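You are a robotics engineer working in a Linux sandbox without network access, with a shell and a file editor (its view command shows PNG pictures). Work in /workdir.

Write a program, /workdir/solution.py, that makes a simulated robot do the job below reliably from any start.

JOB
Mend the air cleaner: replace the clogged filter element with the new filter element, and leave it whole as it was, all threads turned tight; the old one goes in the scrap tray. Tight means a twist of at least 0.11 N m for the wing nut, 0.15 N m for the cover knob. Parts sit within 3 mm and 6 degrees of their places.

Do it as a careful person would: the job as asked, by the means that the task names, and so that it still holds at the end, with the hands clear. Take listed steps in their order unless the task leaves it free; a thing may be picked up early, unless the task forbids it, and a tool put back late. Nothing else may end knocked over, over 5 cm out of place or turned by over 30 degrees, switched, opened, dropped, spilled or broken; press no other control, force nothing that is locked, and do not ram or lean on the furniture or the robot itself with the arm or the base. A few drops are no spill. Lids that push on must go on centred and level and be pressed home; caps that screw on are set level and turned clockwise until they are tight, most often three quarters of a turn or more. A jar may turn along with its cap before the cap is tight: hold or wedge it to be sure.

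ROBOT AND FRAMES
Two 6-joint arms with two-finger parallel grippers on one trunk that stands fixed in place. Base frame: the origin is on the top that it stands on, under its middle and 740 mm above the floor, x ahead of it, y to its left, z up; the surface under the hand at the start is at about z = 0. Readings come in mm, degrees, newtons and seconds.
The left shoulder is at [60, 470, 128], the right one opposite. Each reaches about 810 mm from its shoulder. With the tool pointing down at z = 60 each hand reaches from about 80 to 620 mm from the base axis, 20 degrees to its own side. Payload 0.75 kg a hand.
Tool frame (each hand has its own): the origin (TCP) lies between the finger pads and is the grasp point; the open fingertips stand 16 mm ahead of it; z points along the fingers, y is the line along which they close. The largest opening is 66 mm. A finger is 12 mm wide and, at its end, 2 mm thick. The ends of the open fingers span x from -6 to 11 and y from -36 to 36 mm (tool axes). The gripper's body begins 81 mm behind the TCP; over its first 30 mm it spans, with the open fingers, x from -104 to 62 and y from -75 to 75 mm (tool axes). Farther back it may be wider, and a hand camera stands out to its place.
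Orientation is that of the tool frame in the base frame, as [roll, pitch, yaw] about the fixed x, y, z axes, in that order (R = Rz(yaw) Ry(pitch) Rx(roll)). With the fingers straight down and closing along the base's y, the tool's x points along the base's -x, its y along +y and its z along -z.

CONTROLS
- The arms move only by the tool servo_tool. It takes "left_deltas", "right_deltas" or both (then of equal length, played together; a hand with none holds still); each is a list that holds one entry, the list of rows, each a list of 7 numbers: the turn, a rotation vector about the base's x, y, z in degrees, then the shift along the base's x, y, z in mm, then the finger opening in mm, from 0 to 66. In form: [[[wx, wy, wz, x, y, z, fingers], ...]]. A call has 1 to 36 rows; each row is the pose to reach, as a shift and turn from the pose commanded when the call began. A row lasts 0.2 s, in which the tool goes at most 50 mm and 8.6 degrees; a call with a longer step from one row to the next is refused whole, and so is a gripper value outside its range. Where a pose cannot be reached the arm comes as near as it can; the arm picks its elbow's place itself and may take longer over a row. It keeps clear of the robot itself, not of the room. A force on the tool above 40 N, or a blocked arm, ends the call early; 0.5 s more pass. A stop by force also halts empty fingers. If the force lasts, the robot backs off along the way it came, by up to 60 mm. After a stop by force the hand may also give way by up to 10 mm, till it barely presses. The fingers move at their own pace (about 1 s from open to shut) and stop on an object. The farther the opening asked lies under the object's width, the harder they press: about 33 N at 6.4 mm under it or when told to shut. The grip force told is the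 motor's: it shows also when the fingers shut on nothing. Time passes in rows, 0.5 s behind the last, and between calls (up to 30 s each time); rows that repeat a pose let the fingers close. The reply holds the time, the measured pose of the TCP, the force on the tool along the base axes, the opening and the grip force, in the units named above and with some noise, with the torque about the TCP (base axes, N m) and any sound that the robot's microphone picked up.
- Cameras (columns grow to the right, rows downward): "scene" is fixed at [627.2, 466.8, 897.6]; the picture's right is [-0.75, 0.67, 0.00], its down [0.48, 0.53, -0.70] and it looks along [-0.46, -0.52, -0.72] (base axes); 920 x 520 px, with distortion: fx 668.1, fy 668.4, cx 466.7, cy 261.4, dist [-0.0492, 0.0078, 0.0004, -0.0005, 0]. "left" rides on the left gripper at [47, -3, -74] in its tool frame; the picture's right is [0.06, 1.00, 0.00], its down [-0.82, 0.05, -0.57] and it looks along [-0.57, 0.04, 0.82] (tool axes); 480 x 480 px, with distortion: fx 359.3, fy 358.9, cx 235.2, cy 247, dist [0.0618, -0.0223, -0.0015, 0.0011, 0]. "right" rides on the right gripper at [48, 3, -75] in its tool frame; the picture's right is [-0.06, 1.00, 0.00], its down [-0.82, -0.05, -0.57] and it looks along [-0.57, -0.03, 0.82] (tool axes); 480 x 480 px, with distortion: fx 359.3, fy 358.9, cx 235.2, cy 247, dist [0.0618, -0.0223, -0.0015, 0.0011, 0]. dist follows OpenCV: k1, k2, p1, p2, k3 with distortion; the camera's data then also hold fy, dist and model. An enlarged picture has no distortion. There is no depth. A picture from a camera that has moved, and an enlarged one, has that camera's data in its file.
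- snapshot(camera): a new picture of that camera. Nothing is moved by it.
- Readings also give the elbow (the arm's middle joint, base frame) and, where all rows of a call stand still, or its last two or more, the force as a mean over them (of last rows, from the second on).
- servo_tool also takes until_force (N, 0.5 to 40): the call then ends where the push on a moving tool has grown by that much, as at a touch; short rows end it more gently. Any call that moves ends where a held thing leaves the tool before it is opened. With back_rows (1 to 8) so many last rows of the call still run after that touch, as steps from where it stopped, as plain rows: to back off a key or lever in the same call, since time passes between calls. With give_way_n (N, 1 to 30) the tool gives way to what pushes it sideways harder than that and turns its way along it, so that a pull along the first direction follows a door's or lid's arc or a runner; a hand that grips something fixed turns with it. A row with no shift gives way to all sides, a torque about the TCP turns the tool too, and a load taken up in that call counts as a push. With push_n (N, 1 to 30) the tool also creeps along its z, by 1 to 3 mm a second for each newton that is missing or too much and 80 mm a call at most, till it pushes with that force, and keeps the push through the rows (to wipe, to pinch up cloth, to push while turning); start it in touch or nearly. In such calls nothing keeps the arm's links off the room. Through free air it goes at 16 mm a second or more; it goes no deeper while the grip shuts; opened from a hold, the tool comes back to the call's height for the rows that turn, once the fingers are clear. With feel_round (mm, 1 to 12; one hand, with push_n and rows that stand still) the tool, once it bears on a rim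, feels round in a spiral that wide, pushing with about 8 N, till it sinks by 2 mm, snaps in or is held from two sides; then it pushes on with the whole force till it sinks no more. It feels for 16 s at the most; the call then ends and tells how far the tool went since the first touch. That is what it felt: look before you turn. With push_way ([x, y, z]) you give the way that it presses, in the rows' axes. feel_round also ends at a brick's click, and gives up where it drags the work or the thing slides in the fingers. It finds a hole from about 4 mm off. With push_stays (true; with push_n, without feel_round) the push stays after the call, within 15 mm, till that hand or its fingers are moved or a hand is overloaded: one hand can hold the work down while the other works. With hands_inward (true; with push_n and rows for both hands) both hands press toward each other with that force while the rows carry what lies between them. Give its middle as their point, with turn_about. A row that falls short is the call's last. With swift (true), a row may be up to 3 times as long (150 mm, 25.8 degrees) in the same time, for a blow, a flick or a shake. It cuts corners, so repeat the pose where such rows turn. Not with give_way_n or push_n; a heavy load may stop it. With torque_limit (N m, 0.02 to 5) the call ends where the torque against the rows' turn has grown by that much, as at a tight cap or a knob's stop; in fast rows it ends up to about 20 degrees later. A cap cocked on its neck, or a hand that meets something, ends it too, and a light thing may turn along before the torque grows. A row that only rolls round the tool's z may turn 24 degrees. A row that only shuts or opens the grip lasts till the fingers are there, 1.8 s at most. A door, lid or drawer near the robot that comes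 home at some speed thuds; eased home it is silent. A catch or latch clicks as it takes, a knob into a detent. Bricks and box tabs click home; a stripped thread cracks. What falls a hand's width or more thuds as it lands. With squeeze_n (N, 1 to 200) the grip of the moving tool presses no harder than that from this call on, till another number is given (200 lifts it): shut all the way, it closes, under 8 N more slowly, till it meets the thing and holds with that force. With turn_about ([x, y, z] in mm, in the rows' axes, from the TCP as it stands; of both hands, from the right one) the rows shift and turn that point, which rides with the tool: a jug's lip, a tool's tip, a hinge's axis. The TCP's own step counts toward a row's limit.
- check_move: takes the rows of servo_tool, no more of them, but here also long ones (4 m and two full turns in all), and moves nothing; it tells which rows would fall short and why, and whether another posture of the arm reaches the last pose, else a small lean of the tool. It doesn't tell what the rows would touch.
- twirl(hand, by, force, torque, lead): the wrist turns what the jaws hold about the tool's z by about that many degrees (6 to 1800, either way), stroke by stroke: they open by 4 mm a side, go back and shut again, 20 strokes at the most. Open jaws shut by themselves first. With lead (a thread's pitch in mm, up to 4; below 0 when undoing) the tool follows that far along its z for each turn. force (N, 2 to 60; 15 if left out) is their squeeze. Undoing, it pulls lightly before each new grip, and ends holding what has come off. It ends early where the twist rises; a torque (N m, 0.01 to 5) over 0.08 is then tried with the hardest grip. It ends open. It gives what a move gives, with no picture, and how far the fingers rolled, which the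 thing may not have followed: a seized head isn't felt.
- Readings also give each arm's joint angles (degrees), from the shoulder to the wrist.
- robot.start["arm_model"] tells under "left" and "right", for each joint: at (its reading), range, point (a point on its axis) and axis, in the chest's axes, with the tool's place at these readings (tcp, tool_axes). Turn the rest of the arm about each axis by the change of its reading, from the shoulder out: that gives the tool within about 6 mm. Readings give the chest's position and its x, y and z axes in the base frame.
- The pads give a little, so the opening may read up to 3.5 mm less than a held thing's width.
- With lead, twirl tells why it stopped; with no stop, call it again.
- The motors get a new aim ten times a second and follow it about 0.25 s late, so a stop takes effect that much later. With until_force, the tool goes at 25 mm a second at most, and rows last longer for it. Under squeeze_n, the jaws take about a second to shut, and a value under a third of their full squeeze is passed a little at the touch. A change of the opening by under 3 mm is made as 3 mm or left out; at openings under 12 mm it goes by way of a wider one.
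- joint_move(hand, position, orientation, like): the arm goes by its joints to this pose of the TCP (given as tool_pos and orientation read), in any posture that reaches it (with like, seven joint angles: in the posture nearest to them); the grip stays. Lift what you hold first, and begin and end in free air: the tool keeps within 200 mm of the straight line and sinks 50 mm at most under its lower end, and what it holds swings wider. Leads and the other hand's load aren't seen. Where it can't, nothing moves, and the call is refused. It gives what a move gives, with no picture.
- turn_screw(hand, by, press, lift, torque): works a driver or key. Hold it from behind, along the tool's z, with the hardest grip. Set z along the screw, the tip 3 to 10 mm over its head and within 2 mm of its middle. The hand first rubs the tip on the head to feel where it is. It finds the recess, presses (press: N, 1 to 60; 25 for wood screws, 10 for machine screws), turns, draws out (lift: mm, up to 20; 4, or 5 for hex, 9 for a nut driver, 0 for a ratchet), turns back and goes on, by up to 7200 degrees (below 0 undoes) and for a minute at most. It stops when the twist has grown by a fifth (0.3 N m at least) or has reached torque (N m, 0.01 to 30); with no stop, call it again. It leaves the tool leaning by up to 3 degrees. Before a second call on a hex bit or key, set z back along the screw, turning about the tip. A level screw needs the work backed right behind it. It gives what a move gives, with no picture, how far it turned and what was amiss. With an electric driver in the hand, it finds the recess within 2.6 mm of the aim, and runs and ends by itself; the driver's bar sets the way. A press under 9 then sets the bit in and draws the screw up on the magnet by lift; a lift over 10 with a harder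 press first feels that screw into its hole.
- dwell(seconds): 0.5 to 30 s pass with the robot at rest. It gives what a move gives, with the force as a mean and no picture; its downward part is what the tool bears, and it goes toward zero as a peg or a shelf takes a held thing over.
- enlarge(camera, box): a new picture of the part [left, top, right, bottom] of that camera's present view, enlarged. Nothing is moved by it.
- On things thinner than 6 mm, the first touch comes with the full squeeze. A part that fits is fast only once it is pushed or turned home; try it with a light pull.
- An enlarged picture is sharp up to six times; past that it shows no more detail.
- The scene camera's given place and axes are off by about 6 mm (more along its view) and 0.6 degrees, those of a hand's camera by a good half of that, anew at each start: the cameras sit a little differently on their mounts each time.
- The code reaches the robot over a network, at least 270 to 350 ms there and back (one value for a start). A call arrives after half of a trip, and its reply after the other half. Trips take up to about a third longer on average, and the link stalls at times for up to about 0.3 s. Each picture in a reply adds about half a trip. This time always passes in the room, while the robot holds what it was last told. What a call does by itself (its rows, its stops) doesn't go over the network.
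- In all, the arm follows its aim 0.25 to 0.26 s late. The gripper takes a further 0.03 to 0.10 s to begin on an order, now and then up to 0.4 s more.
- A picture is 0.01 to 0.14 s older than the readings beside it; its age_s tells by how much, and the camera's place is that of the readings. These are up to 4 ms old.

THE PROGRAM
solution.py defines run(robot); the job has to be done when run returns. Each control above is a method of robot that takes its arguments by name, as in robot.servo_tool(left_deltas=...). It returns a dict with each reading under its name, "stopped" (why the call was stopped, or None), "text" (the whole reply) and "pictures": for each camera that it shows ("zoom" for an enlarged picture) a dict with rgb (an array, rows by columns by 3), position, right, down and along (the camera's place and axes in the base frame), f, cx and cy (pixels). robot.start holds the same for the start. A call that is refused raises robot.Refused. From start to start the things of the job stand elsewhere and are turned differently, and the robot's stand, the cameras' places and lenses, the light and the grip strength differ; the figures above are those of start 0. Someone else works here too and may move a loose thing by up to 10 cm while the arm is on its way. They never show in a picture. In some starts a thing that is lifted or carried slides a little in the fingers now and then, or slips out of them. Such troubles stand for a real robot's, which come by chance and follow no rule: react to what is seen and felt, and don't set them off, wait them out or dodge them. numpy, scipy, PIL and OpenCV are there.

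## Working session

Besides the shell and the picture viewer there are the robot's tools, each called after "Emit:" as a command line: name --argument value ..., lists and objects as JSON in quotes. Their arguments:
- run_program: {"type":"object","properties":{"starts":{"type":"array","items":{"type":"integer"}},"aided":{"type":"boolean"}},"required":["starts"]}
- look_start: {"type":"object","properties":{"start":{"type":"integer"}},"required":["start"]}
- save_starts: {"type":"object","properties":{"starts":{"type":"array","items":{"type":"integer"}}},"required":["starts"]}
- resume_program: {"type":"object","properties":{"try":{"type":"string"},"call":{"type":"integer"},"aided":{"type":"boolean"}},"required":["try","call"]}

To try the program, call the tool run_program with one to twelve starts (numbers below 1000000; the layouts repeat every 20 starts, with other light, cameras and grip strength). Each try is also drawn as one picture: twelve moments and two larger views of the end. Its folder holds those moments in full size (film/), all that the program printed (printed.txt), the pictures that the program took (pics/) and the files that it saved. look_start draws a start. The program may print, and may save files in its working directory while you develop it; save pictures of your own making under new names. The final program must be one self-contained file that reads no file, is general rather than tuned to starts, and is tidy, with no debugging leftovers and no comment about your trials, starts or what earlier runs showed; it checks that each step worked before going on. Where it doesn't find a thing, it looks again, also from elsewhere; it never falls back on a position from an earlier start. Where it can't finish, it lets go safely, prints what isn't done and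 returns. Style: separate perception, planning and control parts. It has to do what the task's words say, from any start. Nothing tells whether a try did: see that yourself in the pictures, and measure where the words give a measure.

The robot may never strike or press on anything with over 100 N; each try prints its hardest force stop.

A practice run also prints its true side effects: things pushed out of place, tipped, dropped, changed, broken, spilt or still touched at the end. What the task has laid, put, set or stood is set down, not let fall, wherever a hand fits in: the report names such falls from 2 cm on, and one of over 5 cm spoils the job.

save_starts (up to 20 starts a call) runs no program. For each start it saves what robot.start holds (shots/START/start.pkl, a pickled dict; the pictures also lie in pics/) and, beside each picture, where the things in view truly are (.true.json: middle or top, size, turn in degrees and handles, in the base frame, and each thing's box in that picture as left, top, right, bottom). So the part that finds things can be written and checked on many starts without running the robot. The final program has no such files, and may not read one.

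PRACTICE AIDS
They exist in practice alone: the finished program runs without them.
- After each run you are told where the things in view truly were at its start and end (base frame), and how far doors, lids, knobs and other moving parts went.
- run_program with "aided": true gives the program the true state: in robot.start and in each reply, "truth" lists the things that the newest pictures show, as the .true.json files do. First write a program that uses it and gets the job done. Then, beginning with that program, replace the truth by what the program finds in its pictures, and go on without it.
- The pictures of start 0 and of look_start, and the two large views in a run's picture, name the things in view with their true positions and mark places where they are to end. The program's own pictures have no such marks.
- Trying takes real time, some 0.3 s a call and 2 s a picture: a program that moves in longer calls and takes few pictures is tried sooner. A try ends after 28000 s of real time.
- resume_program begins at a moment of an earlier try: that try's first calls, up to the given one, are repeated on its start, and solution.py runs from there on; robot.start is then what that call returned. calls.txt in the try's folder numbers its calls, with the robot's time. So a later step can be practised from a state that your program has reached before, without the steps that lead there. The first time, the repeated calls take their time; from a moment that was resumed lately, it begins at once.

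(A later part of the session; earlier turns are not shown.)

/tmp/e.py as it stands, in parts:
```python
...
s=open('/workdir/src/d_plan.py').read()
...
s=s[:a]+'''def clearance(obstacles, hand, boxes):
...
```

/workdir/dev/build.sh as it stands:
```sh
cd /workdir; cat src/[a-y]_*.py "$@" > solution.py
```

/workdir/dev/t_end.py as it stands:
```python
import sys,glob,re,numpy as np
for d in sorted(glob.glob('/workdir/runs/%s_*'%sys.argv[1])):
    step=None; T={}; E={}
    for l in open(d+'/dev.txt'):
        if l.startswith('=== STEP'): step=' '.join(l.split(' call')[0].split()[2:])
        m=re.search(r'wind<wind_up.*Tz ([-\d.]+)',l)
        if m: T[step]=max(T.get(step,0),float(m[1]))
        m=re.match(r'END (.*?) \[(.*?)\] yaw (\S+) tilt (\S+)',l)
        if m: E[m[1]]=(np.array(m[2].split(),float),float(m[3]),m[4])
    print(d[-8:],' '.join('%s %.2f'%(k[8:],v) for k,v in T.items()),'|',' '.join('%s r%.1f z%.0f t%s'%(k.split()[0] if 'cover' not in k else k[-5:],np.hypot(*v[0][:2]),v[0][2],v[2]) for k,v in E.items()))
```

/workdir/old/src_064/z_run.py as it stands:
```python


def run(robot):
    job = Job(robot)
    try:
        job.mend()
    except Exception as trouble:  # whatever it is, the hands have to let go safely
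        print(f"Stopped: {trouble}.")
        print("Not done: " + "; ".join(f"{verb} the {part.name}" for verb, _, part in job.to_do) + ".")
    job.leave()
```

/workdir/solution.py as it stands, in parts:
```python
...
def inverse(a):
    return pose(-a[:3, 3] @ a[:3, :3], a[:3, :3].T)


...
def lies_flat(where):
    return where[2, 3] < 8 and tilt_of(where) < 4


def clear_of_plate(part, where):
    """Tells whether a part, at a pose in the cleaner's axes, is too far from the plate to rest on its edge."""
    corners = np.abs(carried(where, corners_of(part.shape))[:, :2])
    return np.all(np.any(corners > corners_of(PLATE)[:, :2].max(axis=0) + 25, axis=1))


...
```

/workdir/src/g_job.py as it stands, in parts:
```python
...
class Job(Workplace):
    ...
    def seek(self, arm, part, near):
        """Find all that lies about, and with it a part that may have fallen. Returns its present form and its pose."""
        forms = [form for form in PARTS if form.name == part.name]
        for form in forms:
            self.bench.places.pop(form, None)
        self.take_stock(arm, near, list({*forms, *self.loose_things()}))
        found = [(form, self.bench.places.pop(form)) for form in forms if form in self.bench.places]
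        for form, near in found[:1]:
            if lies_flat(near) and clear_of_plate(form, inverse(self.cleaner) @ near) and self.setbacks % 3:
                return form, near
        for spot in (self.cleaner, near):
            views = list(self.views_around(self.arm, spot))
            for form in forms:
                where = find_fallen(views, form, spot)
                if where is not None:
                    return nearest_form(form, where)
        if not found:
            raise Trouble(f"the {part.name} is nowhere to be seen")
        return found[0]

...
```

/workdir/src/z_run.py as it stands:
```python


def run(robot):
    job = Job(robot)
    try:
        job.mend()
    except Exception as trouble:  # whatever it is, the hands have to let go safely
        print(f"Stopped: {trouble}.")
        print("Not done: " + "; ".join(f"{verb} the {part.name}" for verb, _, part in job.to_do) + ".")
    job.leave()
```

```bash
cd /workdir; for d in runs/065_*; do echo "=== $d $(grep -E '^(DONE|FAILED)' $d/dev.txt)"; done; python dev/t_end.py 065; for s in 746 767 771; do echo "=== $s"; grep -E '###|!!! TR|=== STEP' runs/065_start$s/dev.txt | cut -c1-200 | tail -n +7 | head -45; done
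```

```text
=== runs/065_start742 DONE 2252.0
=== runs/065_start745 DONE 2010.8
=== runs/065_start746 FAILED there is no room to turn the new filter element over
=== runs/065_start758 DONE 2424.3
=== runs/065_start760 DONE 2977.3
=== runs/065_start761 DONE 2337.9
=== runs/065_start763 DONE 2271.2
=== runs/065_start764 DONE 2206.8
=== runs/065_start767 FAILED the new filter element left the fingers
=== runs/065_start769 DONE 2423.8
=== runs/065_start771 FAILED the wing nut is nowhere to be seen
=== runs/065_start772 DONE 2253.0
start742 wing nut 0.33 cover knob 0.40 | new r0.0 z49 t0 foam r1.0 z43 t0 sealing r1.0 z76 t0 wide r1.0 z82 t0 wing r0.0 z93 t0 cover r0.0 z68 t0  knob r0.0 z121 t0
start745 wing nut 0.31 cover knob 0.36 | new r1.0 z49 t0 foam r0.0 z43 t0 sealing r1.0 z76 t0 wide r0.0 z82 t0 wing r0.0 z93 t0 cover r1.0 z68 t0  knob r0.0 z121 t0
start746  | 
start758 wing nut 0.34 cover knob 0.41 | new r1.0 z49 t0 foam r0.0 z43 t0 sealing r0.0 z76 t0 wide r1.0 z82 t0 wing r0.0 z93 t0 cover r1.0 z68 t0  knob r0.0 z121 t0
start760 wing nut 0.32 cover knob 0.46 | new r1.0 z49 t0 foam r1.4 z43 t0 sealing r1.4 z76 t0 wide r1.0 z82 t0 wing r0.0 z93 t0 cover r1.0 z68 t0  knob r0.0 z121 t0
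start761 wing nut 0.35 cover knob 0.40 | new r1.0 z49 t0 foam r1.0 z43 t0 sealing r1.0 z76 t0 wide r1.4 z82 t0 wing r0.0 z93 t0 cover r1.0 z68 t0  knob r0.0 z121 t0
start763 wing nut 0.31 cover knob 0.41 | new r1.0 z49 t0 foam r1.0 z43 t0 sealing r0.0 z76 t0 wide r1.0 z82 t0 wing r0.0 z93 t0 cover r1.0 z68 t0  knob r0.0 z121 t0
start764 wing nut 0.30 cover knob 0.39 | new r1.4 z49 t0 foam r0.0 z43 t0 sealing r1.0 z76 t0 wide r1.4 z82 t0 wing r0.0 z93 t0 cover r1.0 z68 t0  knob r0.0 z121 t0
start767  | 
start769 wing nut 0.33 cover knob 0.36 | new r0.0 z49 t0 foam r1.0 z43 t0 sealing r1.0 z76 t0 wide r1.0 z82 t0 wing r0.0 z93 t0 cover r1.0 z68 t0  knob r0.0 z121 t0
start771  | new r1.0 z49 t0 foam r1.4 z43 t0 sealing r1.0 z76 t0 wide r0.0 z82 t0
start772 wing nut 0.32 cover knob 0.45 | new r1.4 z49 t0 foam r0.0 z43 t0 sealing r1.4 z76 t0 wide r1.0 z82 t0 wing r0.0 z93 t0 cover r1.0 z68 t0  knob r0.0 z121 t0
=== 746
=== STEP upset new filter element call 591 t 840.8
### UPSET tipped call 591
!!! TROUBLE upset<do_next_step<att<mend injected
### seek new filter element upright [309.15 160.51 28.3 ] yaw -75 tilt 17 call 672 true {'centre': [308.0, 160.0, 29.0], 'yaw': 106.0, 'tilt': 19}
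### closed end 708 True 1147 0.93981284
### RESULT tipped setbacks 1 [344.0, 129.0, 23.0] tilt 0
=== STEP upset new filter element call 708 t 1023.7
### UPSET level call 708
!!! TROUBLE upset<do_next_step<att<mend injected
### seek new filter element upright [370.14 79.16 24.65] yaw 85 tilt 0 call 781 true {'centre': [371.0, 80.0, 23.0], 'yaw': 85.0, 'tilt': 180}
### closed end 785 False 1167 0.06129925
!!! TROUBLE plan_tumble<stand_up<recover<do_next_step there is no room to turn the new filter element over
### seek new filter element upright [370.34 79.31 25.78] yaw 85 tilt 0 call 825 true {'centre': [371.0, 80.0, 23.0], 'yaw': 85.0, 'tilt': 180}
### closed end 829 False 1166 0.052173074
!!! TROUBLE plan_tumble<stand_up<recover<do_next_step there is no room to turn the new filter element over
### seek new filter element upright [356.08 82.84 47.29] yaw -62 tilt 38 call 879 true {'centre': [371.0, 80.0, 23.0], 'yaw': 85.0, 'tilt': 180}
### closed end 919 False 1166 0.054952703
!!! TROUBLE plan_tumble<stand_up<recover<do_next_step there is no room to turn the new filter element over
### seek new filter element upright [343.73 128.26 25.32] yaw -90 tilt 0 call 959 true {'centre': [345.0, 131.0, 40.0], 'yaw': 90.0, 'tilt': 179}
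### closed end 963 False 1179 0.059947524
!!! TROUBLE plan_tumble<stand_up<recover<do_next_step there is no room to turn the new filter element over
### seek new filter element upright [343.86 128.22 25.37] yaw -90 tilt 0 call 1003 true {'centre': [345.0, 131.0, 40.0], 'yaw': 90.0, 'tilt': 179}
### closed end 1007 False 1168 0.055593506
!!! TROUBLE plan_tumble<stand_up<recover<do_next_step there is no room to turn the new filter element over
### seek new filter element upright [344.71 128.59 24.54] yaw -89 tilt 4 call 1057 true {'centre': [345.0, 131.0, 40.0], 'yaw': 90.0, 'tilt': 179}
!!! TROUBLE pick<move_to_room<recover<do_next_step the fingers are not around the new filter element
### seek new filter element upright [343.8 128.26 25.41] yaw -90 tilt 0 call 1112 true {'centre': [345.0, 131.0, 40.0], 'yaw': 90.0, 'tilt': 179}
### closed end 1116 False 1157 0.039368376
!!! TROUBLE plan_tumble<stand_up<recover<do_next_step there is no room to turn the new filter element over
=== 767
=== STEP remove sealing washer call 593 t 897.5
=== STEP remove clogged filter element call 637 t 955.4
=== STEP upset new filter element call 687 t 1020.0
### UPSET tipped call 687
!!! TROUBLE play<play<go_straight<rise the new filter element left the fingers
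### seek new filter element upright [373.6 180.94 23.48] yaw 55 tilt 0 call 757 true {'centre': [375.0, 180.0, 23.0], 'yaw': -125.0, 'tilt': 0}
### closed end 761 True 1229 0.8985037
### RESULT tipped setbacks 1 [375.0, 180.0, 23.0] tilt 0
=== STEP upset new filter element call 761 t 1135.4
### UPSET level call 761
!!! TROUBLE upset<do_next_step<att<mend injected
### seek new filter element toppled [358.08 129.05 23.96] yaw 88 tilt 0 call 831 true {'centre': [358.0, 130.0, 27.0], 'yaw': -96.0, 'tilt': 90}
### tumble False [370. 160. 0.] 166.59844464922335 call 831
!!! TROUBLE see_on_bench<pick<fetch<tumble the new filter element is not where it was
### seek new filter element toppled [358.13 130.26 23.67] yaw 87 tilt 0 call 896 true {'centre': [358.0, 130.0, 27.0], 'yaw': -96.0, 'tilt': 90}
### tumble False [370. 160. 0.] 166.59844464922335 call 896
!!! TROUBLE see_on_bench<pick<fetch<tumble the new filter element is not where it was
### seek new filter element toppled [357.02 130.78 27.65] yaw -95 tilt 10 call 970 true {'centre': [358.0, 130.0, 27.0], 'yaw': -96.0, 'tilt': 90}
!!! TROUBLE play<play<go_straight<rise the new filter element left the fingers
### seek new filter element toppled [356.97 131.13 23.52] yaw 87 tilt 0 call 1037 true {'centre': [357.0, 133.0, 27.0], 'yaw': -96.0, 'tilt': 90}
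### tumble False [370. 160. 0.] 166.59844464922335 call 1037
!!! TROUBLE see_on_bench<pick<fetch<tumble the new filter element is not where it was
### seek new filter element toppled [357.33 131.86 23.19] yaw 87 tilt 0 call 1102 true {'centre': [357.0, 133.0, 27.0], 'yaw': -96.0, 'tilt': 90}
### tumble False [390. 270. 0.] 0.7217584619748757 call 1102
!!! TROUBLE see_on_bench<pick<fetch<tumble the new filter element is not where it was
### seek new filter element toppled [356.26 132.94 26.9 ] yaw -95 tilt 10 call 1168 true {'centre': [357.0, 133.0, 27.0], 'yaw': -96.0, 'tilt': 90}
### tumble False [380. 300. 0.] 4.099909299161625 call 1202
### closed end 1239 False 1190 0.028731642
### tumble True [380. 300. 0.] 4.099909299161625 call 1239
!!! TROUBLE see_on_bench<pick<fetch<tumble the new filter element is not where it was
### seek new filter element upright [450.26 303.56 23.97] yaw 4 tilt 0 call 1279 true {'centre': [452.0, 303.0, 23.0], 'yaw': -175.0, 'tilt': 180}
### closed end 1283 False 1221 0.028525546
### tumble True [450. 320. 0.] -19.23019086889211 call 1283
### tumble False [450. 320. 0.] -19.23019086889211 call 1313
### closed end 1356 False 1174 0.015435071
### tumble True [450. 320. 0.] -19.23019086889211 call 1356
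!!! TROUBLE play<play<go_straight<rise the new filter element left the fingers
=== 771
=== STEP upset new filter element call 605 t 871.8
### UPSET tipped call 605
!!! TROUBLE upset<do_next_step<att<mend injected
### seek new filter element upright [ 161.84 -117.24 29.47] yaw -71 tilt 16 call 686 true {'centre': [162.0, -117.0, 30.0], 'yaw': 109.0, 'tilt': 18}
### closed end 724 True 1278 0.92138326
### RESULT tipped setbacks 1 [145.0, -277.0, 23.0] tilt 0
=== STEP upset new filter element call 724 t 1077.0
### UPSET level call 724
!!! TROUBLE upset<do_next_step<att<mend injected
### seek new filter element upright [ 170.02 -249.53 23.08] yaw 167 tilt 0 call 792 true {'centre': [175.0, -240.0, 27.0], 'yaw': -173.0, 'tilt': 174}
### closed end 796 False 1187 0.013347166
### tumble True [ 170. -250. 0.] -88.66817979520853 call 796
### tumble False [ 170. -250. 0.] -88.66817979520853 call 829
### closed end 865 True 1315 0.91734844
### RESULT level setbacks 1 [147.0, -260.0, 23.0] tilt 0
=== STEP install new filter element call 865 t 1298.1
!!! TROUBLE slide_on<install<do_next_step<att the new filter element catches on the foam sleeve
### seek new filter element upright [ 143.38 -275.97 23.6 ] yaw -91 tilt 0 call 975 true {'centre': [143.0, -276.0, 23.0], 'yaw': -91.0, 'tilt': 0}
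### closed end 979 True 1272 0.9211196
=== STEP install sealing washer call 1129 t 1652.9
=== STEP install wide washer call 1180 t 1716.1
=== STEP install wing nut call 1229 t 1774.4
!!! TROUBLE see_on_bench<pick<fetch<install the wing nut is not where it was
!!! TROUBLE seek<sk<recover<do_next_step the wing nut is nowhere to be seen
!!! TROUBLE seek<sk<recover<do_next_step the wing nut is nowhere to be seen
!!! TROUBLE seek<sk<recover<do_next_step the wing nut is nowhere to be seen
!!! TROUBLE seek<sk<recover<do_next_step the wing nut is nowhere to be seen
!!! TROUBLE seek<sk<recover<do_next_step the wing nut is nowhere to be seen
!!! TROUBLE seek<sk<recover<do_next_step the wing nut is nowhere to be seen
!!! TROUBLE seek<sk<recover<do_next_step the wing nut is nowhere to be seen
```

```bash
cd /workdir; python - <<'EOF'
p='src/g_job.py'; s=open(p).read()
a='''        for form, near in found[:1]:
            if lies_flat(near) and clear_of_plate(form, inverse(self.cleaner) @ near) and self.setbacks % 3:
                return form, near
'''
b='''        if found:
            form, near = found[0]
            in_doubt = self.setbacks % 3 == 0  # after repeated setbacks, it may not lie as flat as it seems
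            if lies_flat(near) and clear_of_plate(form, inverse(self.cleaner) @ near) and not in_doubt:
                return form, near
'''
assert s.count(a)==1
open(p,'w').write(s.replace(a,b))
EOF
sh dev/build.sh src/z_run.py; python -c "import solution"; awk 'length>120' solution.py; wc -l solution.py; python -m pyflakes solution.py 2>&1 | head; grep -nE "open\(|pickle|truth|say\(|print\(" solution.py; cp solution.py old/final_066.py; cp -r src old/src_066
```

```text
1880 solution.py
python3.13: No module named pyflakes
696:    def _footprint(self, points):
721:            self.covered |= cv2.dilate(self._footprint(carried(where, corners_of(thing.shape))), np.ones((9, 9))) > 0
728:            heights = np.maximum(heights, self._footprint(piece.points) * piece.points[:, 2].max())
1870:                    print(f"While clearing the {arm.side} hand: {trouble}.")
1878:        print(f"Stopped: {trouble}.")
1879:        print("Not done: " + "; ".join(f"{verb} the {part.name}" for verb, _, part in job.to_do) + ".")
```

Emit:
run_program --starts '[1300,1301,1302,1303,1304,1305,1306,1307,1308,1309,1310,1311]'

```text
start 1300: the program ran to its end; ended at 1758 s after 1201 calls; force stops 0; side effects: none; picture: runs/066_start1300/film.png
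truly, at the start (base frame, mm): new filter element middle [122.0, -273.0, 23.0], turned 36.0 degrees; air cleaner cover middle [170.0, -70.0, 68.0], turned 90.0 degrees; cover knob middle [170.0, -70.0, 121.0], turned 90.0 degrees; scrap top [50.0, 200.0, 4.0], turned 90.0 degrees
truly, at the end (base frame, mm): air cleaner cover middle [170.0, -70.0, 68.0], turned 91.0 degrees; cover knob middle [170.0, -70.0, 121.0], turned -111.0 degrees; clogged filter element middle [47.0, 201.0, 27.0], turned 90.0 degrees; scrap top [50.0, 200.0, 4.0], turned 90.0 degrees; scrap tray middle [50.0, 200.0, 15.0], turned 90.0 degrees

start 1301: the program ran to its end; ended at 1849 s after 1284 calls; force stops 0; side effects: none; picture: runs/066_start1301/film.png
truly, at the start (base frame, mm): new filter element middle [119.0, -272.0, 23.0], turned 6.0 degrees; air cleaner cover middle [220.0, -120.0, 68.0], turned 90.0 degrees; cover knob middle [220.0, -120.0, 121.0], turned 90.0 degrees; scrap top [100.0, 150.0, 4.0], turned 90.0 degrees
truly, at the end (base frame, mm): air cleaner cover middle [220.0, -120.0, 68.0], turned 90.0 degrees; cover knob middle [220.0, -120.0, 121.0], turned -119.0 degrees; clogged filter element middle [100.0, 150.0, 27.0], turned 90.0 degrees; scrap top [100.0, 150.0, 4.0], turned 90.0 degrees; scrap tray middle [100.0, 150.0, 15.0], turned 90.0 degrees

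start 1302: the program ran to its end; ended at 1884 s after 1274 calls; force stops 0; side effects: none; picture: runs/066_start1302/film.png
truly, at the start (base frame, mm): new filter element middle [55.0, -270.0, 23.0], turned -132.0 degrees; air cleaner cover middle [120.0, -120.0, 68.0], turned 90.0 degrees; cover knob middle [120.0, -120.0, 121.0], turned 90.0 degrees; scrap top [0.0, 150.0, 4.0], turned 90.0 degrees
truly, at the end (base frame, mm): air cleaner cover middle [120.0, -121.0, 68.0], turned 90.0 degrees; cover knob middle [120.0, -120.0, 121.0], turned -102.0 degrees; clogged filter element middle [-2.0, 150.0, 27.0], turned 90.0 degrees; scrap top [0.0, 150.0, 4.0], turned 90.0 degrees; scrap tray middle [0.0, 150.0, 15.0], turned 90.0 degrees

start 1303: the program ran to its end; ended at 1816 s after 1252 calls; force stops 0; side effects: none; picture: runs/066_start1303/film.png
truly, at the start (base frame, mm): new filter element middle [213.0, 212.0, 23.0], turned -123.0 degrees; air cleaner cover middle [180.0, 20.0, 68.0], turned -90.0 degrees; cover knob middle [180.0, 20.0, 121.0], turned -90.0 degrees; scrap top [300.0, -250.0, 4.0], turned -90.0 degrees; leaflet middle [503.0, 149.0, 133.0], turned -108.0 degrees; scrap tray middle [300.0, -250.0, 15.0], turned -90.0 degrees
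truly, at the end (base frame, mm): air cleaner cover middle [180.0, 19.0, 68.0], turned -90.0 degrees; cover knob middle [180.0, 20.0, 121.0], turned -87.0 degrees; clogged filter element middle [299.0, -251.0, 27.0], turned -90.0 degrees; scrap top [300.0, -250.0, 4.0], turned -90.0 degrees; scrap tray middle [300.0, -250.0, 15.0], turned -90.0 degrees; leaflet middle [503.0, 149.0, 133.0], turned -108.0 degrees

start 1304: the program ran to its end; ended at 1782 s after 1263 calls; force stops 0; side effects: none; picture: runs/066_start1304/film.png
truly, at the start (base frame, mm): new filter element middle [121.0, 232.0, 23.0], turned 23.0 degrees; air cleaner cover middle [180.0, 20.0, 68.0], turned -90.0 degrees; cover knob middle [180.0, 20.0, 121.0], turned -90.0 degrees; scrap top [300.0, -250.0, 4.0], turned -90.0 degrees; scrap tray middle [300.0, -250.0, 15.0], turned -90.0 degrees; leaflet middle [571.0, -17.0, 133.0], turned -96.0 degrees
truly, at the end (base frame, mm): air cleaner cover middle [180.0, 20.0, 68.0], turned -90.0 degrees; cover knob middle [180.0, 20.0, 121.0], turned -89.0 degrees; clogged filter element middle [300.0, -249.0, 27.0], turned -90.0 degrees; scrap top [300.0, -250.0, 4.0], turned -90.0 degrees; scrap tray middle [300.0, -250.0, 15.0], turned -90.0 degrees

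start 1305: the program ran to its end; ended at 1806 s after 1269 calls; force stops 0; side effects: none; picture: runs/066_start1305/film.png
truly, at the start (base frame, mm): new filter element middle [307.0, -102.0, 23.0], turned -172.0 degrees; air cleaner cover middle [170.0, -20.0, 68.0], turned 90.0 degrees; cover knob middle [170.0, -20.0, 121.0], turned 90.0 degrees; scrap tray middle [50.0, 250.0, 15.0], turned 90.0 degrees
truly, at the end (base frame, mm): air cleaner cover middle [170.0, -20.0, 68.0], turned 90.0 degrees; cover knob middle [170.0, -20.0, 121.0], turned -109.0 degrees; clogged filter element middle [49.0, 248.0, 27.0], turned 90.0 degrees; scrap top [50.0, 250.0, 4.0], turned 90.0 degrees; scrap tray middle [50.0, 250.0, 15.0], turned 90.0 degrees

start 1306: the program ran to its end; ended at 1777 s after 1219 calls; force stops 0; side effects: none; picture: runs/066_start1306/film.png
truly, at the start (base frame, mm): new filter element middle [338.0, 220.0, 23.0], turned 36.0 degrees; air cleaner cover middle [230.0, 70.0, 68.0], turned -90.0 degrees; cover knob middle [230.0, 70.0, 121.0], turned -90.0 degrees; scrap top [350.0, -200.0, 4.0], turned -90.0 degrees; leaflet middle [522.0, 189.0, 133.0], turned -90.0 degrees; scrap tray middle [350.0, -200.0, 15.0], turned -90.0 degrees
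truly, at the end (base frame, mm): air cleaner cover middle [230.0, 71.0, 68.0], turned -90.0 degrees; cover knob middle [230.0, 70.0, 121.0], turned -97.0 degrees; clogged filter element middle [350.0, -196.0, 27.0], turned -90.0 degrees; scrap top [350.0, -200.0, 4.0], turned -90.0 degrees; scrap tray middle [350.0, -200.0, 15.0], turned -90.0 degrees; leaflet middle [522.0, 189.0, 133.0], turned -90.0 degrees

start 1307: the program ran to its end; ended at 2179 s after 1553 calls; force stops 0; side effects: none; picture: runs/066_start1307/film.png
truly, at the start (base frame, mm): new filter element middle [370.0, 182.0, 23.0], turned -126.0 degrees; air cleaner cover middle [230.0, 70.0, 68.0], turned -90.0 degrees; cover knob middle [230.0, 70.0, 121.0], turned -90.0 degrees; scrap top [350.0, -200.0, 4.0], turned -90.0 degrees; scrap tray middle [350.0, -200.0, 15.0], turned -90.0 degrees; leaflet middle [627.0, 146.0, 133.0], turned -88.0 degrees
truly, at the end (base frame, mm): air cleaner cover middle [230.0, 70.0, 68.0], turned -90.0 degrees; cover knob middle [230.0, 70.0, 121.0], turned -92.0 degrees; clogged filter element middle [345.0, -203.0, 27.0], turned -90.0 degrees; scrap top [350.0, -200.0, 4.0], turned -90.0 degrees; scrap tray middle [350.0, -200.0, 15.0], turned -90.0 degrees

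start 1308: the program ran to its end; ended at 1873 s after 1311 calls; force stops 0; side effects: none; picture: runs/066_start1308/film.png
truly, at the start (base frame, mm): new filter element middle [313.0, 246.0, 23.0], turned 17.0 degrees; air cleaner cover middle [230.0, 70.0, 68.0], turned -90.0 degrees; cover knob middle [230.0, 70.0, 121.0], turned -90.0 degrees; scrap top [350.0, -200.0, 4.0], turned -90.0 degrees; scrap tray middle [350.0, -200.0, 15.0], turned -90.0 degrees; leaflet middle [563.0, 10.0, 133.0], turned -92.0 degrees
truly, at the end (base frame, mm): air cleaner cover middle [230.0, 69.0, 68.0], turned -90.0 degrees; cover knob middle [230.0, 70.0, 121.0], turned -93.0 degrees; clogged filter element middle [350.0, -200.0, 27.0], turned -90.0 degrees; scrap top [350.0, -200.0, 4.0], turned -90.0 degrees; scrap tray middle [350.0, -200.0, 15.0], turned -90.0 degrees

start 1309: the program ran to its end; ended at 2274 s after 1508 calls; force stops 0; side effects: none; picture: runs/066_start1309/film.png
truly, at the start (base frame, mm): new filter element middle [299.0, 342.0, 23.0], turned -97.0 degrees; air cleaner cover middle [180.0, 20.0, 68.0], turned -90.0 degrees; cover knob middle [180.0, 20.0, 121.0], turned -90.0 degrees; scrap top [300.0, -250.0, 4.0], turned -90.0 degrees; scrap tray middle [300.0, -250.0, 15.0], turned -90.0 degrees; leaflet middle [544.0, -98.0, 133.0], turned -81.0 degrees
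truly, at the end (base frame, mm): new filter element middle [180.0, 19.0, 49.0], turned -90.0 degrees; foam sleeve middle [180.0, 20.0, 43.0], turned -90.0 degrees; wide washer middle [181.0, 19.0, 82.0], turned -93.0 degrees; air cleaner cover middle [304.0, 195.0, 38.0], turned -112.0 degrees; wing nut middle [180.0, 20.0, 93.0], turned 47.0 degrees; cover knob middle [215.0, 146.0, 11.0], turned 139.0 degrees; clogged filter element middle [300.0, 8.0, 23.0], turned -90.0 degrees; scrap top [300.0, -250.0, 4.0], turned -90.0 degrees; scrap tray middle [300.0, -250.0, 15.0], turned -90.0 degrees
Stopped: the cover is nowhere to be seen.
Not done: fit the cover; fit the cover knob; scrap the clogged filter element.

start 1310: the program ran to its end; ended at 1807 s after 1311 calls; force stops 0; side effects: none; picture: runs/066_start1310/film.png
truly, at the start (base frame, mm): new filter element middle [345.0, 239.0, 23.0], turned 151.0 degrees; air cleaner cover middle [230.0, 70.0, 68.0], turned -90.0 degrees; cover knob middle [230.0, 70.0, 121.0], turned -90.0 degrees; scrap top [350.0, -200.0, 4.0], turned -90.0 degrees; scrap tray middle [350.0, -200.0, 15.0], turned -90.0 degrees; leaflet middle [598.0, 67.0, 133.0], turned -82.0 degrees
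truly, at the end (base frame, mm): air cleaner cover middle [230.0, 69.0, 68.0], turned -90.0 degrees; cover knob middle [230.0, 70.0, 121.0], turned -93.0 degrees; clogged filter element middle [349.0, -202.0, 27.0], turned -90.0 degrees; scrap top [350.0, -200.0, 4.0], turned -90.0 degrees; scrap tray middle [350.0, -200.0, 15.0], turned -90.0 degrees

start 1311: the program ran to its end; ended at 1675 s after 1173 calls; force stops 0; side effects: none; picture: runs/066_start1311/film.png
truly, at the start (base frame, mm): new filter element middle [64.0, -262.0, 23.0], turned 171.0 degrees; air cleaner cover middle [220.0, -20.0, 68.0], turned 90.0 degrees; cover knob middle [220.0, -20.0, 121.0], turned 90.0 degrees; scrap top [100.0, 250.0, 4.0], turned 90.0 degrees; scrap tray middle [100.0, 250.0, 15.0], turned 90.0 degrees
truly, at the end (base frame, mm): air cleaner cover middle [220.0, -20.0, 68.0], turned 90.0 degrees; cover knob middle [220.0, -20.0, 121.0], turned -115.0 degrees; clogged filter element middle [97.0, 250.0, 27.0], turned 90.0 degrees; scrap top [100.0, 250.0, 4.0], turned 90.0 degrees; scrap tray middle [100.0, 250.0, 15.0], turned 90.0 degrees
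```

```bash
cd /workdir; for d in runs/066_*; do echo "$d $(ls $d/pics/*.png | wc -l) $(cat $d/printed.txt | tr '\n' ' ')"; done; cat dev/t_sheet.py; ls runs/066_start1309 runs/066_start1309/pics | head -30; head -5 runs/066_start1309/calls.txt
```

```text
runs/066_start1300 121 
runs/066_start1301 129 
runs/066_start1302 130 
runs/066_start1303 126 
runs/066_start1304 124 
runs/066_start1305 136 
runs/066_start1306 125 
runs/066_start1307 176 
runs/066_start1308 141 
runs/066_start1309 254 Stopped: the cover is nowhere to be seen. Not done: fit the cover; fit the cover knob; scrap the clogged filter element. 
runs/066_start1310 146 
runs/066_start1311 123 
import sys,glob,os,json
sys.path.insert(0,'/workdir/dev')
from dv import *
d=glob.glob('/workdir/runs/%s'%sys.argv[1])[0]
lo=int(sys.argv[2]) if len(sys.argv)>2 else 0; hi=int(sys.argv[3]) if len(sys.argv)>3 else 99999
w=int(sys.argv[4]) if len(sys.argv)>4 else 150; cols=int(sys.argv[5]) if len(sys.argv)>5 else 13
fs=sorted((f for f in glob.glob(d+'/pics/*.png') if 'scene' not in f),key=lambda f:int(os.path.basename(f).split('_')[0]))
fs=[f for f in fs if lo<=int(os.path.basename(f).split('_')[0])<=hi]
sheet([cv2.imread(f) for f in fs],cols,w,[os.path.basename(f)[:-4].replace('_left','L').replace('_right','R') for f in fs],out=sys.argv[6] if len(sys.argv)>6 else '/tmp/a.png')
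print(len(fs))
runs/066_start1309:
calls.txt
film
film.png
pics
printed.txt
solution.py

runs/066_start1309/pics:
000_left.json
000_left.png
000_right.json
000_right.png
000_scene.json
000_scene.png
006_scene.json
006_scene.png
009_right.json
009_right.png
013_right.json
013_right.png
017_right.json
017_right.png
021_right.json
021_right.png
024_right.json
024_right.png
028_right.json
028_right.png
032_right.json
1 2.6 s servo_tool
2 3.7 s joint_move
3 6.8 s servo_tool
4 7.9 s joint_move
5 8.2 s snapshot
```

View /workdir/runs/066_start1309/film.png

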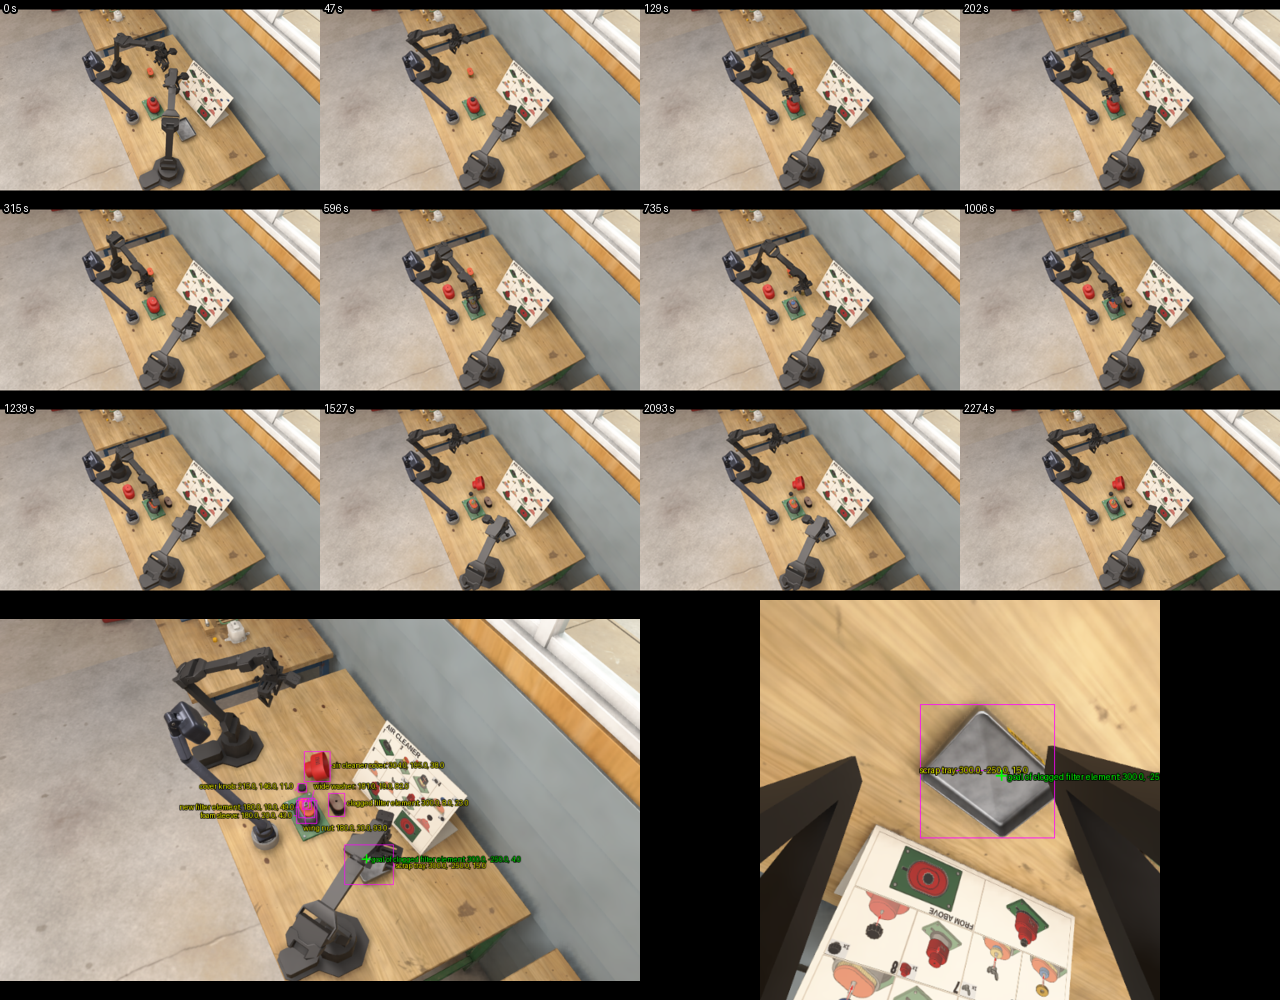

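```bash
cd /workdir; awk '$2>1330 && $2<1480' runs/066_start1309/calls.txt | awk '{printf "%s:%s:%s  ", $1,$2,substr($4,1,5)} END{print ""}'; python dev/t_sheet.py 066_start1309 950 1080 210 6 /tmp/x.png; cat old/src_046/g_job.py | grep -n -i -E "toppled|TOPPLED" ; grep -n -i -E "toppled|TOPPLED" old/src_046/[bcd]_*.py
```

```text
960:1331.0:servo  961:1332.0:servo  962:1333.1:servo  963:1334.1:servo  964:1335.2:servo  965:1336.2:servo  966:1337.3:servo  967:1338.3:servo  968:1339.5:servo  969:1343.4:servo  970:1344.4:servo  971:1346.3:servo  972:1349.2:servo  973:1350.5:dwell  974:1350.8:snaps  975:1352.6:servo  976:1353.7:servo  977:1354.7:servo  978:1355.7:servo  979:1356.8:servo  980:1357.8:servo  981:1358.9:servo  982:1359.9:servo  983:1361.2:servo  984:1370.8:servo  985:1371.9:servo  986:1372.9:servo  987:1375.2:servo  988:1378.0:servo  989:1379.4:dwell  990:1379.7:snaps  991:1381.5:servo  992:1382.5:servo  993:1383.6:servo  994:1384.6:servo  995:1385.7:servo  996:1386.7:servo  997:1387.8:servo  998:1389.0:servo  999:1399.9:servo  1000:1401.0:servo  1001:1402.0:servo  1002:1404.3:servo  1003:1407.1:servo  1004:1408.5:dwell  1005:1408.8:snaps  1006:1410.6:servo  1007:1411.6:servo  1008:1412.7:servo  1009:1413.7:servo  1010:1414.7:servo  1011:1415.8:servo  1012:1416.8:servo  1013:1417.9:servo  1014:1418.9:servo  1015:1420.2:servo  1016:1425.7:servo  1017:1426.7:servo  1018:1427.8:servo  1019:1428.8:servo  1020:1431.1:servo  1021:1432.5:servo  1022:1437.4:servo  1023:1438.5:joint  1024:1439.8:dwell  1025:1440.1:snaps  1026:1443.9:servo  1027:1445.3:dwell  1028:1445.6:snaps  1029:1447.5:servo  1030:1448.5:servo  1031:1449.6:servo  1032:1450.6:servo  1033:1451.9:dwell  1034:1452.3:snaps  1035:1453.7:servo  1036:1454.8:servo  1037:1455.8:servo  1038:1456.8:servo  1039:1457.9:servo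  1040:1458.9:servo  1041:1460.0:servo  1042:1461.0:servo  1043:1462.1:servo  1044:1463.4:dwell  1045:1463.7:snaps  1046:1466.0:servo  1047:1467.6:servo  1048:1470.2:servo  1049:1471.2:servo  1050:1473.5:servo  1051:1476.2:servo  1052:1477.2:joint  1053:1478.6:dwell  1054:1478.9:snaps  
9
582:        """Take the toppled cover by its upper side, roll it past its balance and let it settle on its rim."""
584:        self.pick(arm, TOPPLED_COVER)
607:        if form is TOPPLED_COVER:
old/src_046/b_shapes.py:71:def toppled(shape, depth):
old/src_046/b_shapes.py:135:TOPPLED_COVER = Part(COVER.name, toppled([block("red", 118.2, 76, 0, 51, 1), COVER.shape[1]], 51), 360,
old/src_046/b_shapes.py:137:TOPPLED_ELEMENT = Part(OLD_ELEMENT.name, toppled([block("sooty", 83, 45, 0, 5, 0.9), block("sooty", 80, 42, 5, 41),
old/src_046/b_shapes.py:140:PARTS = (KNOB, COVER, NUT, WASHER, SEAL, OLD_ELEMENT, NEW_ELEMENT, TOPPLED_COVER, TOPPLED_ELEMENT)
old/src_046/b_shapes.py:141:SCRAP = (OLD_ELEMENT, TOPPLED_ELEMENT)  # the old element may go into the tray on its side if it has fallen over
old/src_046/d_plan.py:128:    """The hand's pose, in a roomy place, in which the toppled cover that it holds has been rolled past its balance."""
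old/src_046/d_plan.py:129:    rim = pose([0, corners_of(TOPPLED_COVER.shape)[:, 1].max(), 0])
```

View /tmp/x.png

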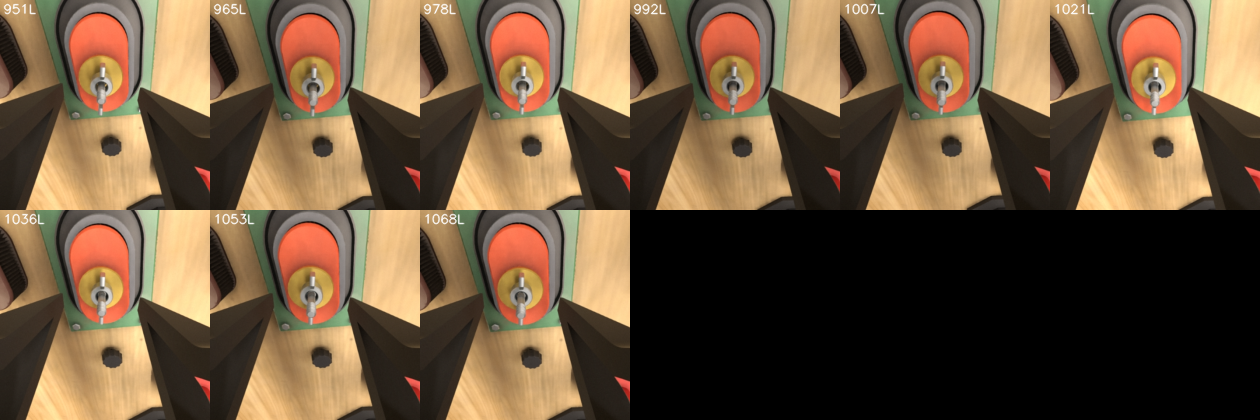

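```bash
cd /workdir; python dev/t_sheet.py 066_start1309 1085 1220 210 6 /tmp/x.png; sed -n 65,80p old/src_046/b_shapes.py; sed -n 130,142p old/src_046/b_shapes.py; sed -n 120,150p old/src_046/d_plan.py; sed -n 560,625p old/src_046/g_job.py
```

```text
37


def element(colour):
    return [block(None, 83, 45, 0, 41), block(colour, 83, 45, 41, 46, 0.9)]


def toppled(shape, depth):
    """The shape on its flat side, with its top toward -y and the origin under the middle of its first depth mm."""
    return placed(shape, pose([0, depth / 2, corners_of(shape)[:, 1].max()], turn([90, 0, 0])))


def star_knob():
    levels = ((15.8, 4.4), (17.4, 7), (17.4, 18.4), (14.3, 22))
    return [block("dark grey", 18, 18, 0, 6)] + [
        Piece("dark grey", np.array([radius * along(phase + angle) + [0, 0, z]
                                     for radius, z in levels for angle in range(0, 360, 60)])) for phase in (0, 30)]
            seat=72, bore=0, hold=18.2, width=27, opening=44, squeeze=10)
OLD_ELEMENT = Part("clogged filter element", element("brown"), 180,
                   seat=26, bore=42, hold=53.5, width=44.6, opening=54)
NEW_ELEMENT = Part("new filter element", element("orange"), 180,
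                   seat=26, bore=42, hold=53.5, width=44.6, opening=54)
TOPPLED_COVER = Part(COVER.name, toppled([block("red", 118.2, 76, 0, 51, 1), COVER.shape[1]], 51), 360,
                     seat=26, bore=0, hold=83, width=50.5, opening=66)
TOPPLED_ELEMENT = Part(OLD_ELEMENT.name, toppled([block("sooty", 83, 45, 0, 5, 0.9), block("sooty", 80, 42, 5, 41),
                                                  block("sooty", 83, 45, 41, 46, 0.9)], 46), 180,
                       seat=26, bore=0, hold=47, width=45.6, opening=66)
PARTS = (KNOB, COVER, NUT, WASHER, SEAL, OLD_ELEMENT, NEW_ELEMENT, TOPPLED_COVER, TOPPLED_ELEMENT)
SCRAP = (OLD_ELEMENT, TOPPLED_ELEMENT)  # the old element may go into the tray on its side if it has fallen over
TIGHT = {NUT: 0.11, KNOB: 0.15}  # N m
        if free > 0 and apart > 8 and score > best_score:
            best, best_score = upright(position, heading), score
    if best is None:
        raise Trouble(f"there is no room for the {part.name}")
    return best


def plan_tipping(obstacles, arm):
    """The hand's pose, in a roomy place, in which the toppled cover that it holds has been rolled past its balance."""
    rim = pose([0, corners_of(TOPPLED_COVER.shape)[:, 1].max(), 0])
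    hand = pose(axes=turn([-63, 0, 0])) @ inverse(rim) @ inverse(arm.held)
    boxes = [(-170, -35, 70, -TALL), (-40, 80, 110, 30), (80, 180, 70, 90)]  # the cover, the gripper and the wrist
    options = []
    for x, y, twist in product(range(60, 500, 20), range(-600, 601, 20), range(-40, 41, 20)):
        position = np.array([x, y, 0.0])
        if can_take(arm, COVER, position, 15):
            place = upright(position, arm.bearing(position) + twist - heading_of(hand))
            options.append((min(20, clearance(obstacles, place @ upright([0, 130, 0], 90), boxes)), place @ hand))
    for free, hand in sorted(options, key=lambda option: norm((option[1] - arm.hand)[:2, 3]) / 50 - option[0]):
        if free > -10 and arm.at_ease(hand):
            return hand
    raise Trouble("there is no room to stand the cover up")
                near = self.bench.places[form]
                if lies_flat(near):
                    return form
        for spot in (self.cleaner, near):
            views = list(self.views_around(self.arm, spot))
            for form in forms:
                where = find_fallen(views, form, spot)
                if where is not None:
                    self.bench.put(form, where)
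                    return form
        raise Trouble(f"the {part.name} is nowhere to be seen")

    def put_straight(self, part):
        """Take a part that leans or lies on something with a hand that can lean like it, and stand it on the bench."""
        for arm in (self.arm, self.other(self.arm)):
            hand = self.grip_at(arm, part, self.bench.places[part])
            if arm.at_ease(hand) and arm.at_ease(nudged(hand @ pose([0, 0, -40]), [0, 0, 21])):
                self.pick(arm, part)
                return self.free_hand(arm)
        raise Trouble(f"neither hand can take the {part.name} as it lies")

    def stand_cover_up(self):
        """Take the toppled cover by its upper side, roll it past its balance and let it settle on its rim."""
        arm = self.arm
        self.pick(arm, TOPPLED_COVER)
        hand = plan_tipping(self.bench.obstacles(), arm)
        self.fly(arm, nudged(hand, [0, 0, 35]))
        arm.go_straight(hand)
        arm.release(66)
        arm.go_straight(hand @ pose([0, 0, -45]))
        arm.rise(150)
        if self.take_stock(arm, hand, [COVER]):
            raise Trouble("the cover does not stand up")

    def recover(self, part):
        """Free the hands, find out where the part is now, and move it to the bench if it lies awry."""
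        arm = self.busy or self.arm
        near = self.bench.places.get(part, arm.hand)
        for each in (arm, self.other(arm)):
            self.free_hand(each)
        if part not in self.bench.places and self.seek_on_stud(part):
            if not part.bulky or self.raised[part] <= NOT_HOME:
                return
        form = self.seek(arm, part, near)
        where = self.bench.places[form]
        if form in SCRAP:
            self.to_do = [(verb, step, form if each is part else each) for verb, step, each in self.to_do]
        if form is TOPPLED_COVER:
            self.stand_cover_up()
        elif norm((where - self.cleaner)[:2, 3]) < 2.5 and tilt_of(where) < 4:  # it is on the stud after all
            self.raised[form] = self.bench.places.pop(form)[2, 3] - form.seat
        elif not lies_flat(where):
            self.put_straight(form)

    def do_next_step(self, tries=8):
        for self.setbacks in range(tries):
            try:
                if self.setbacks:
                    self.recover(self.to_do[0][2])
                _, step, part = self.to_do[0]
                step(part)
                del self.to_do[0]
                return
            except Trouble:
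                if self.setbacks == tries - 1:
                    raise
```

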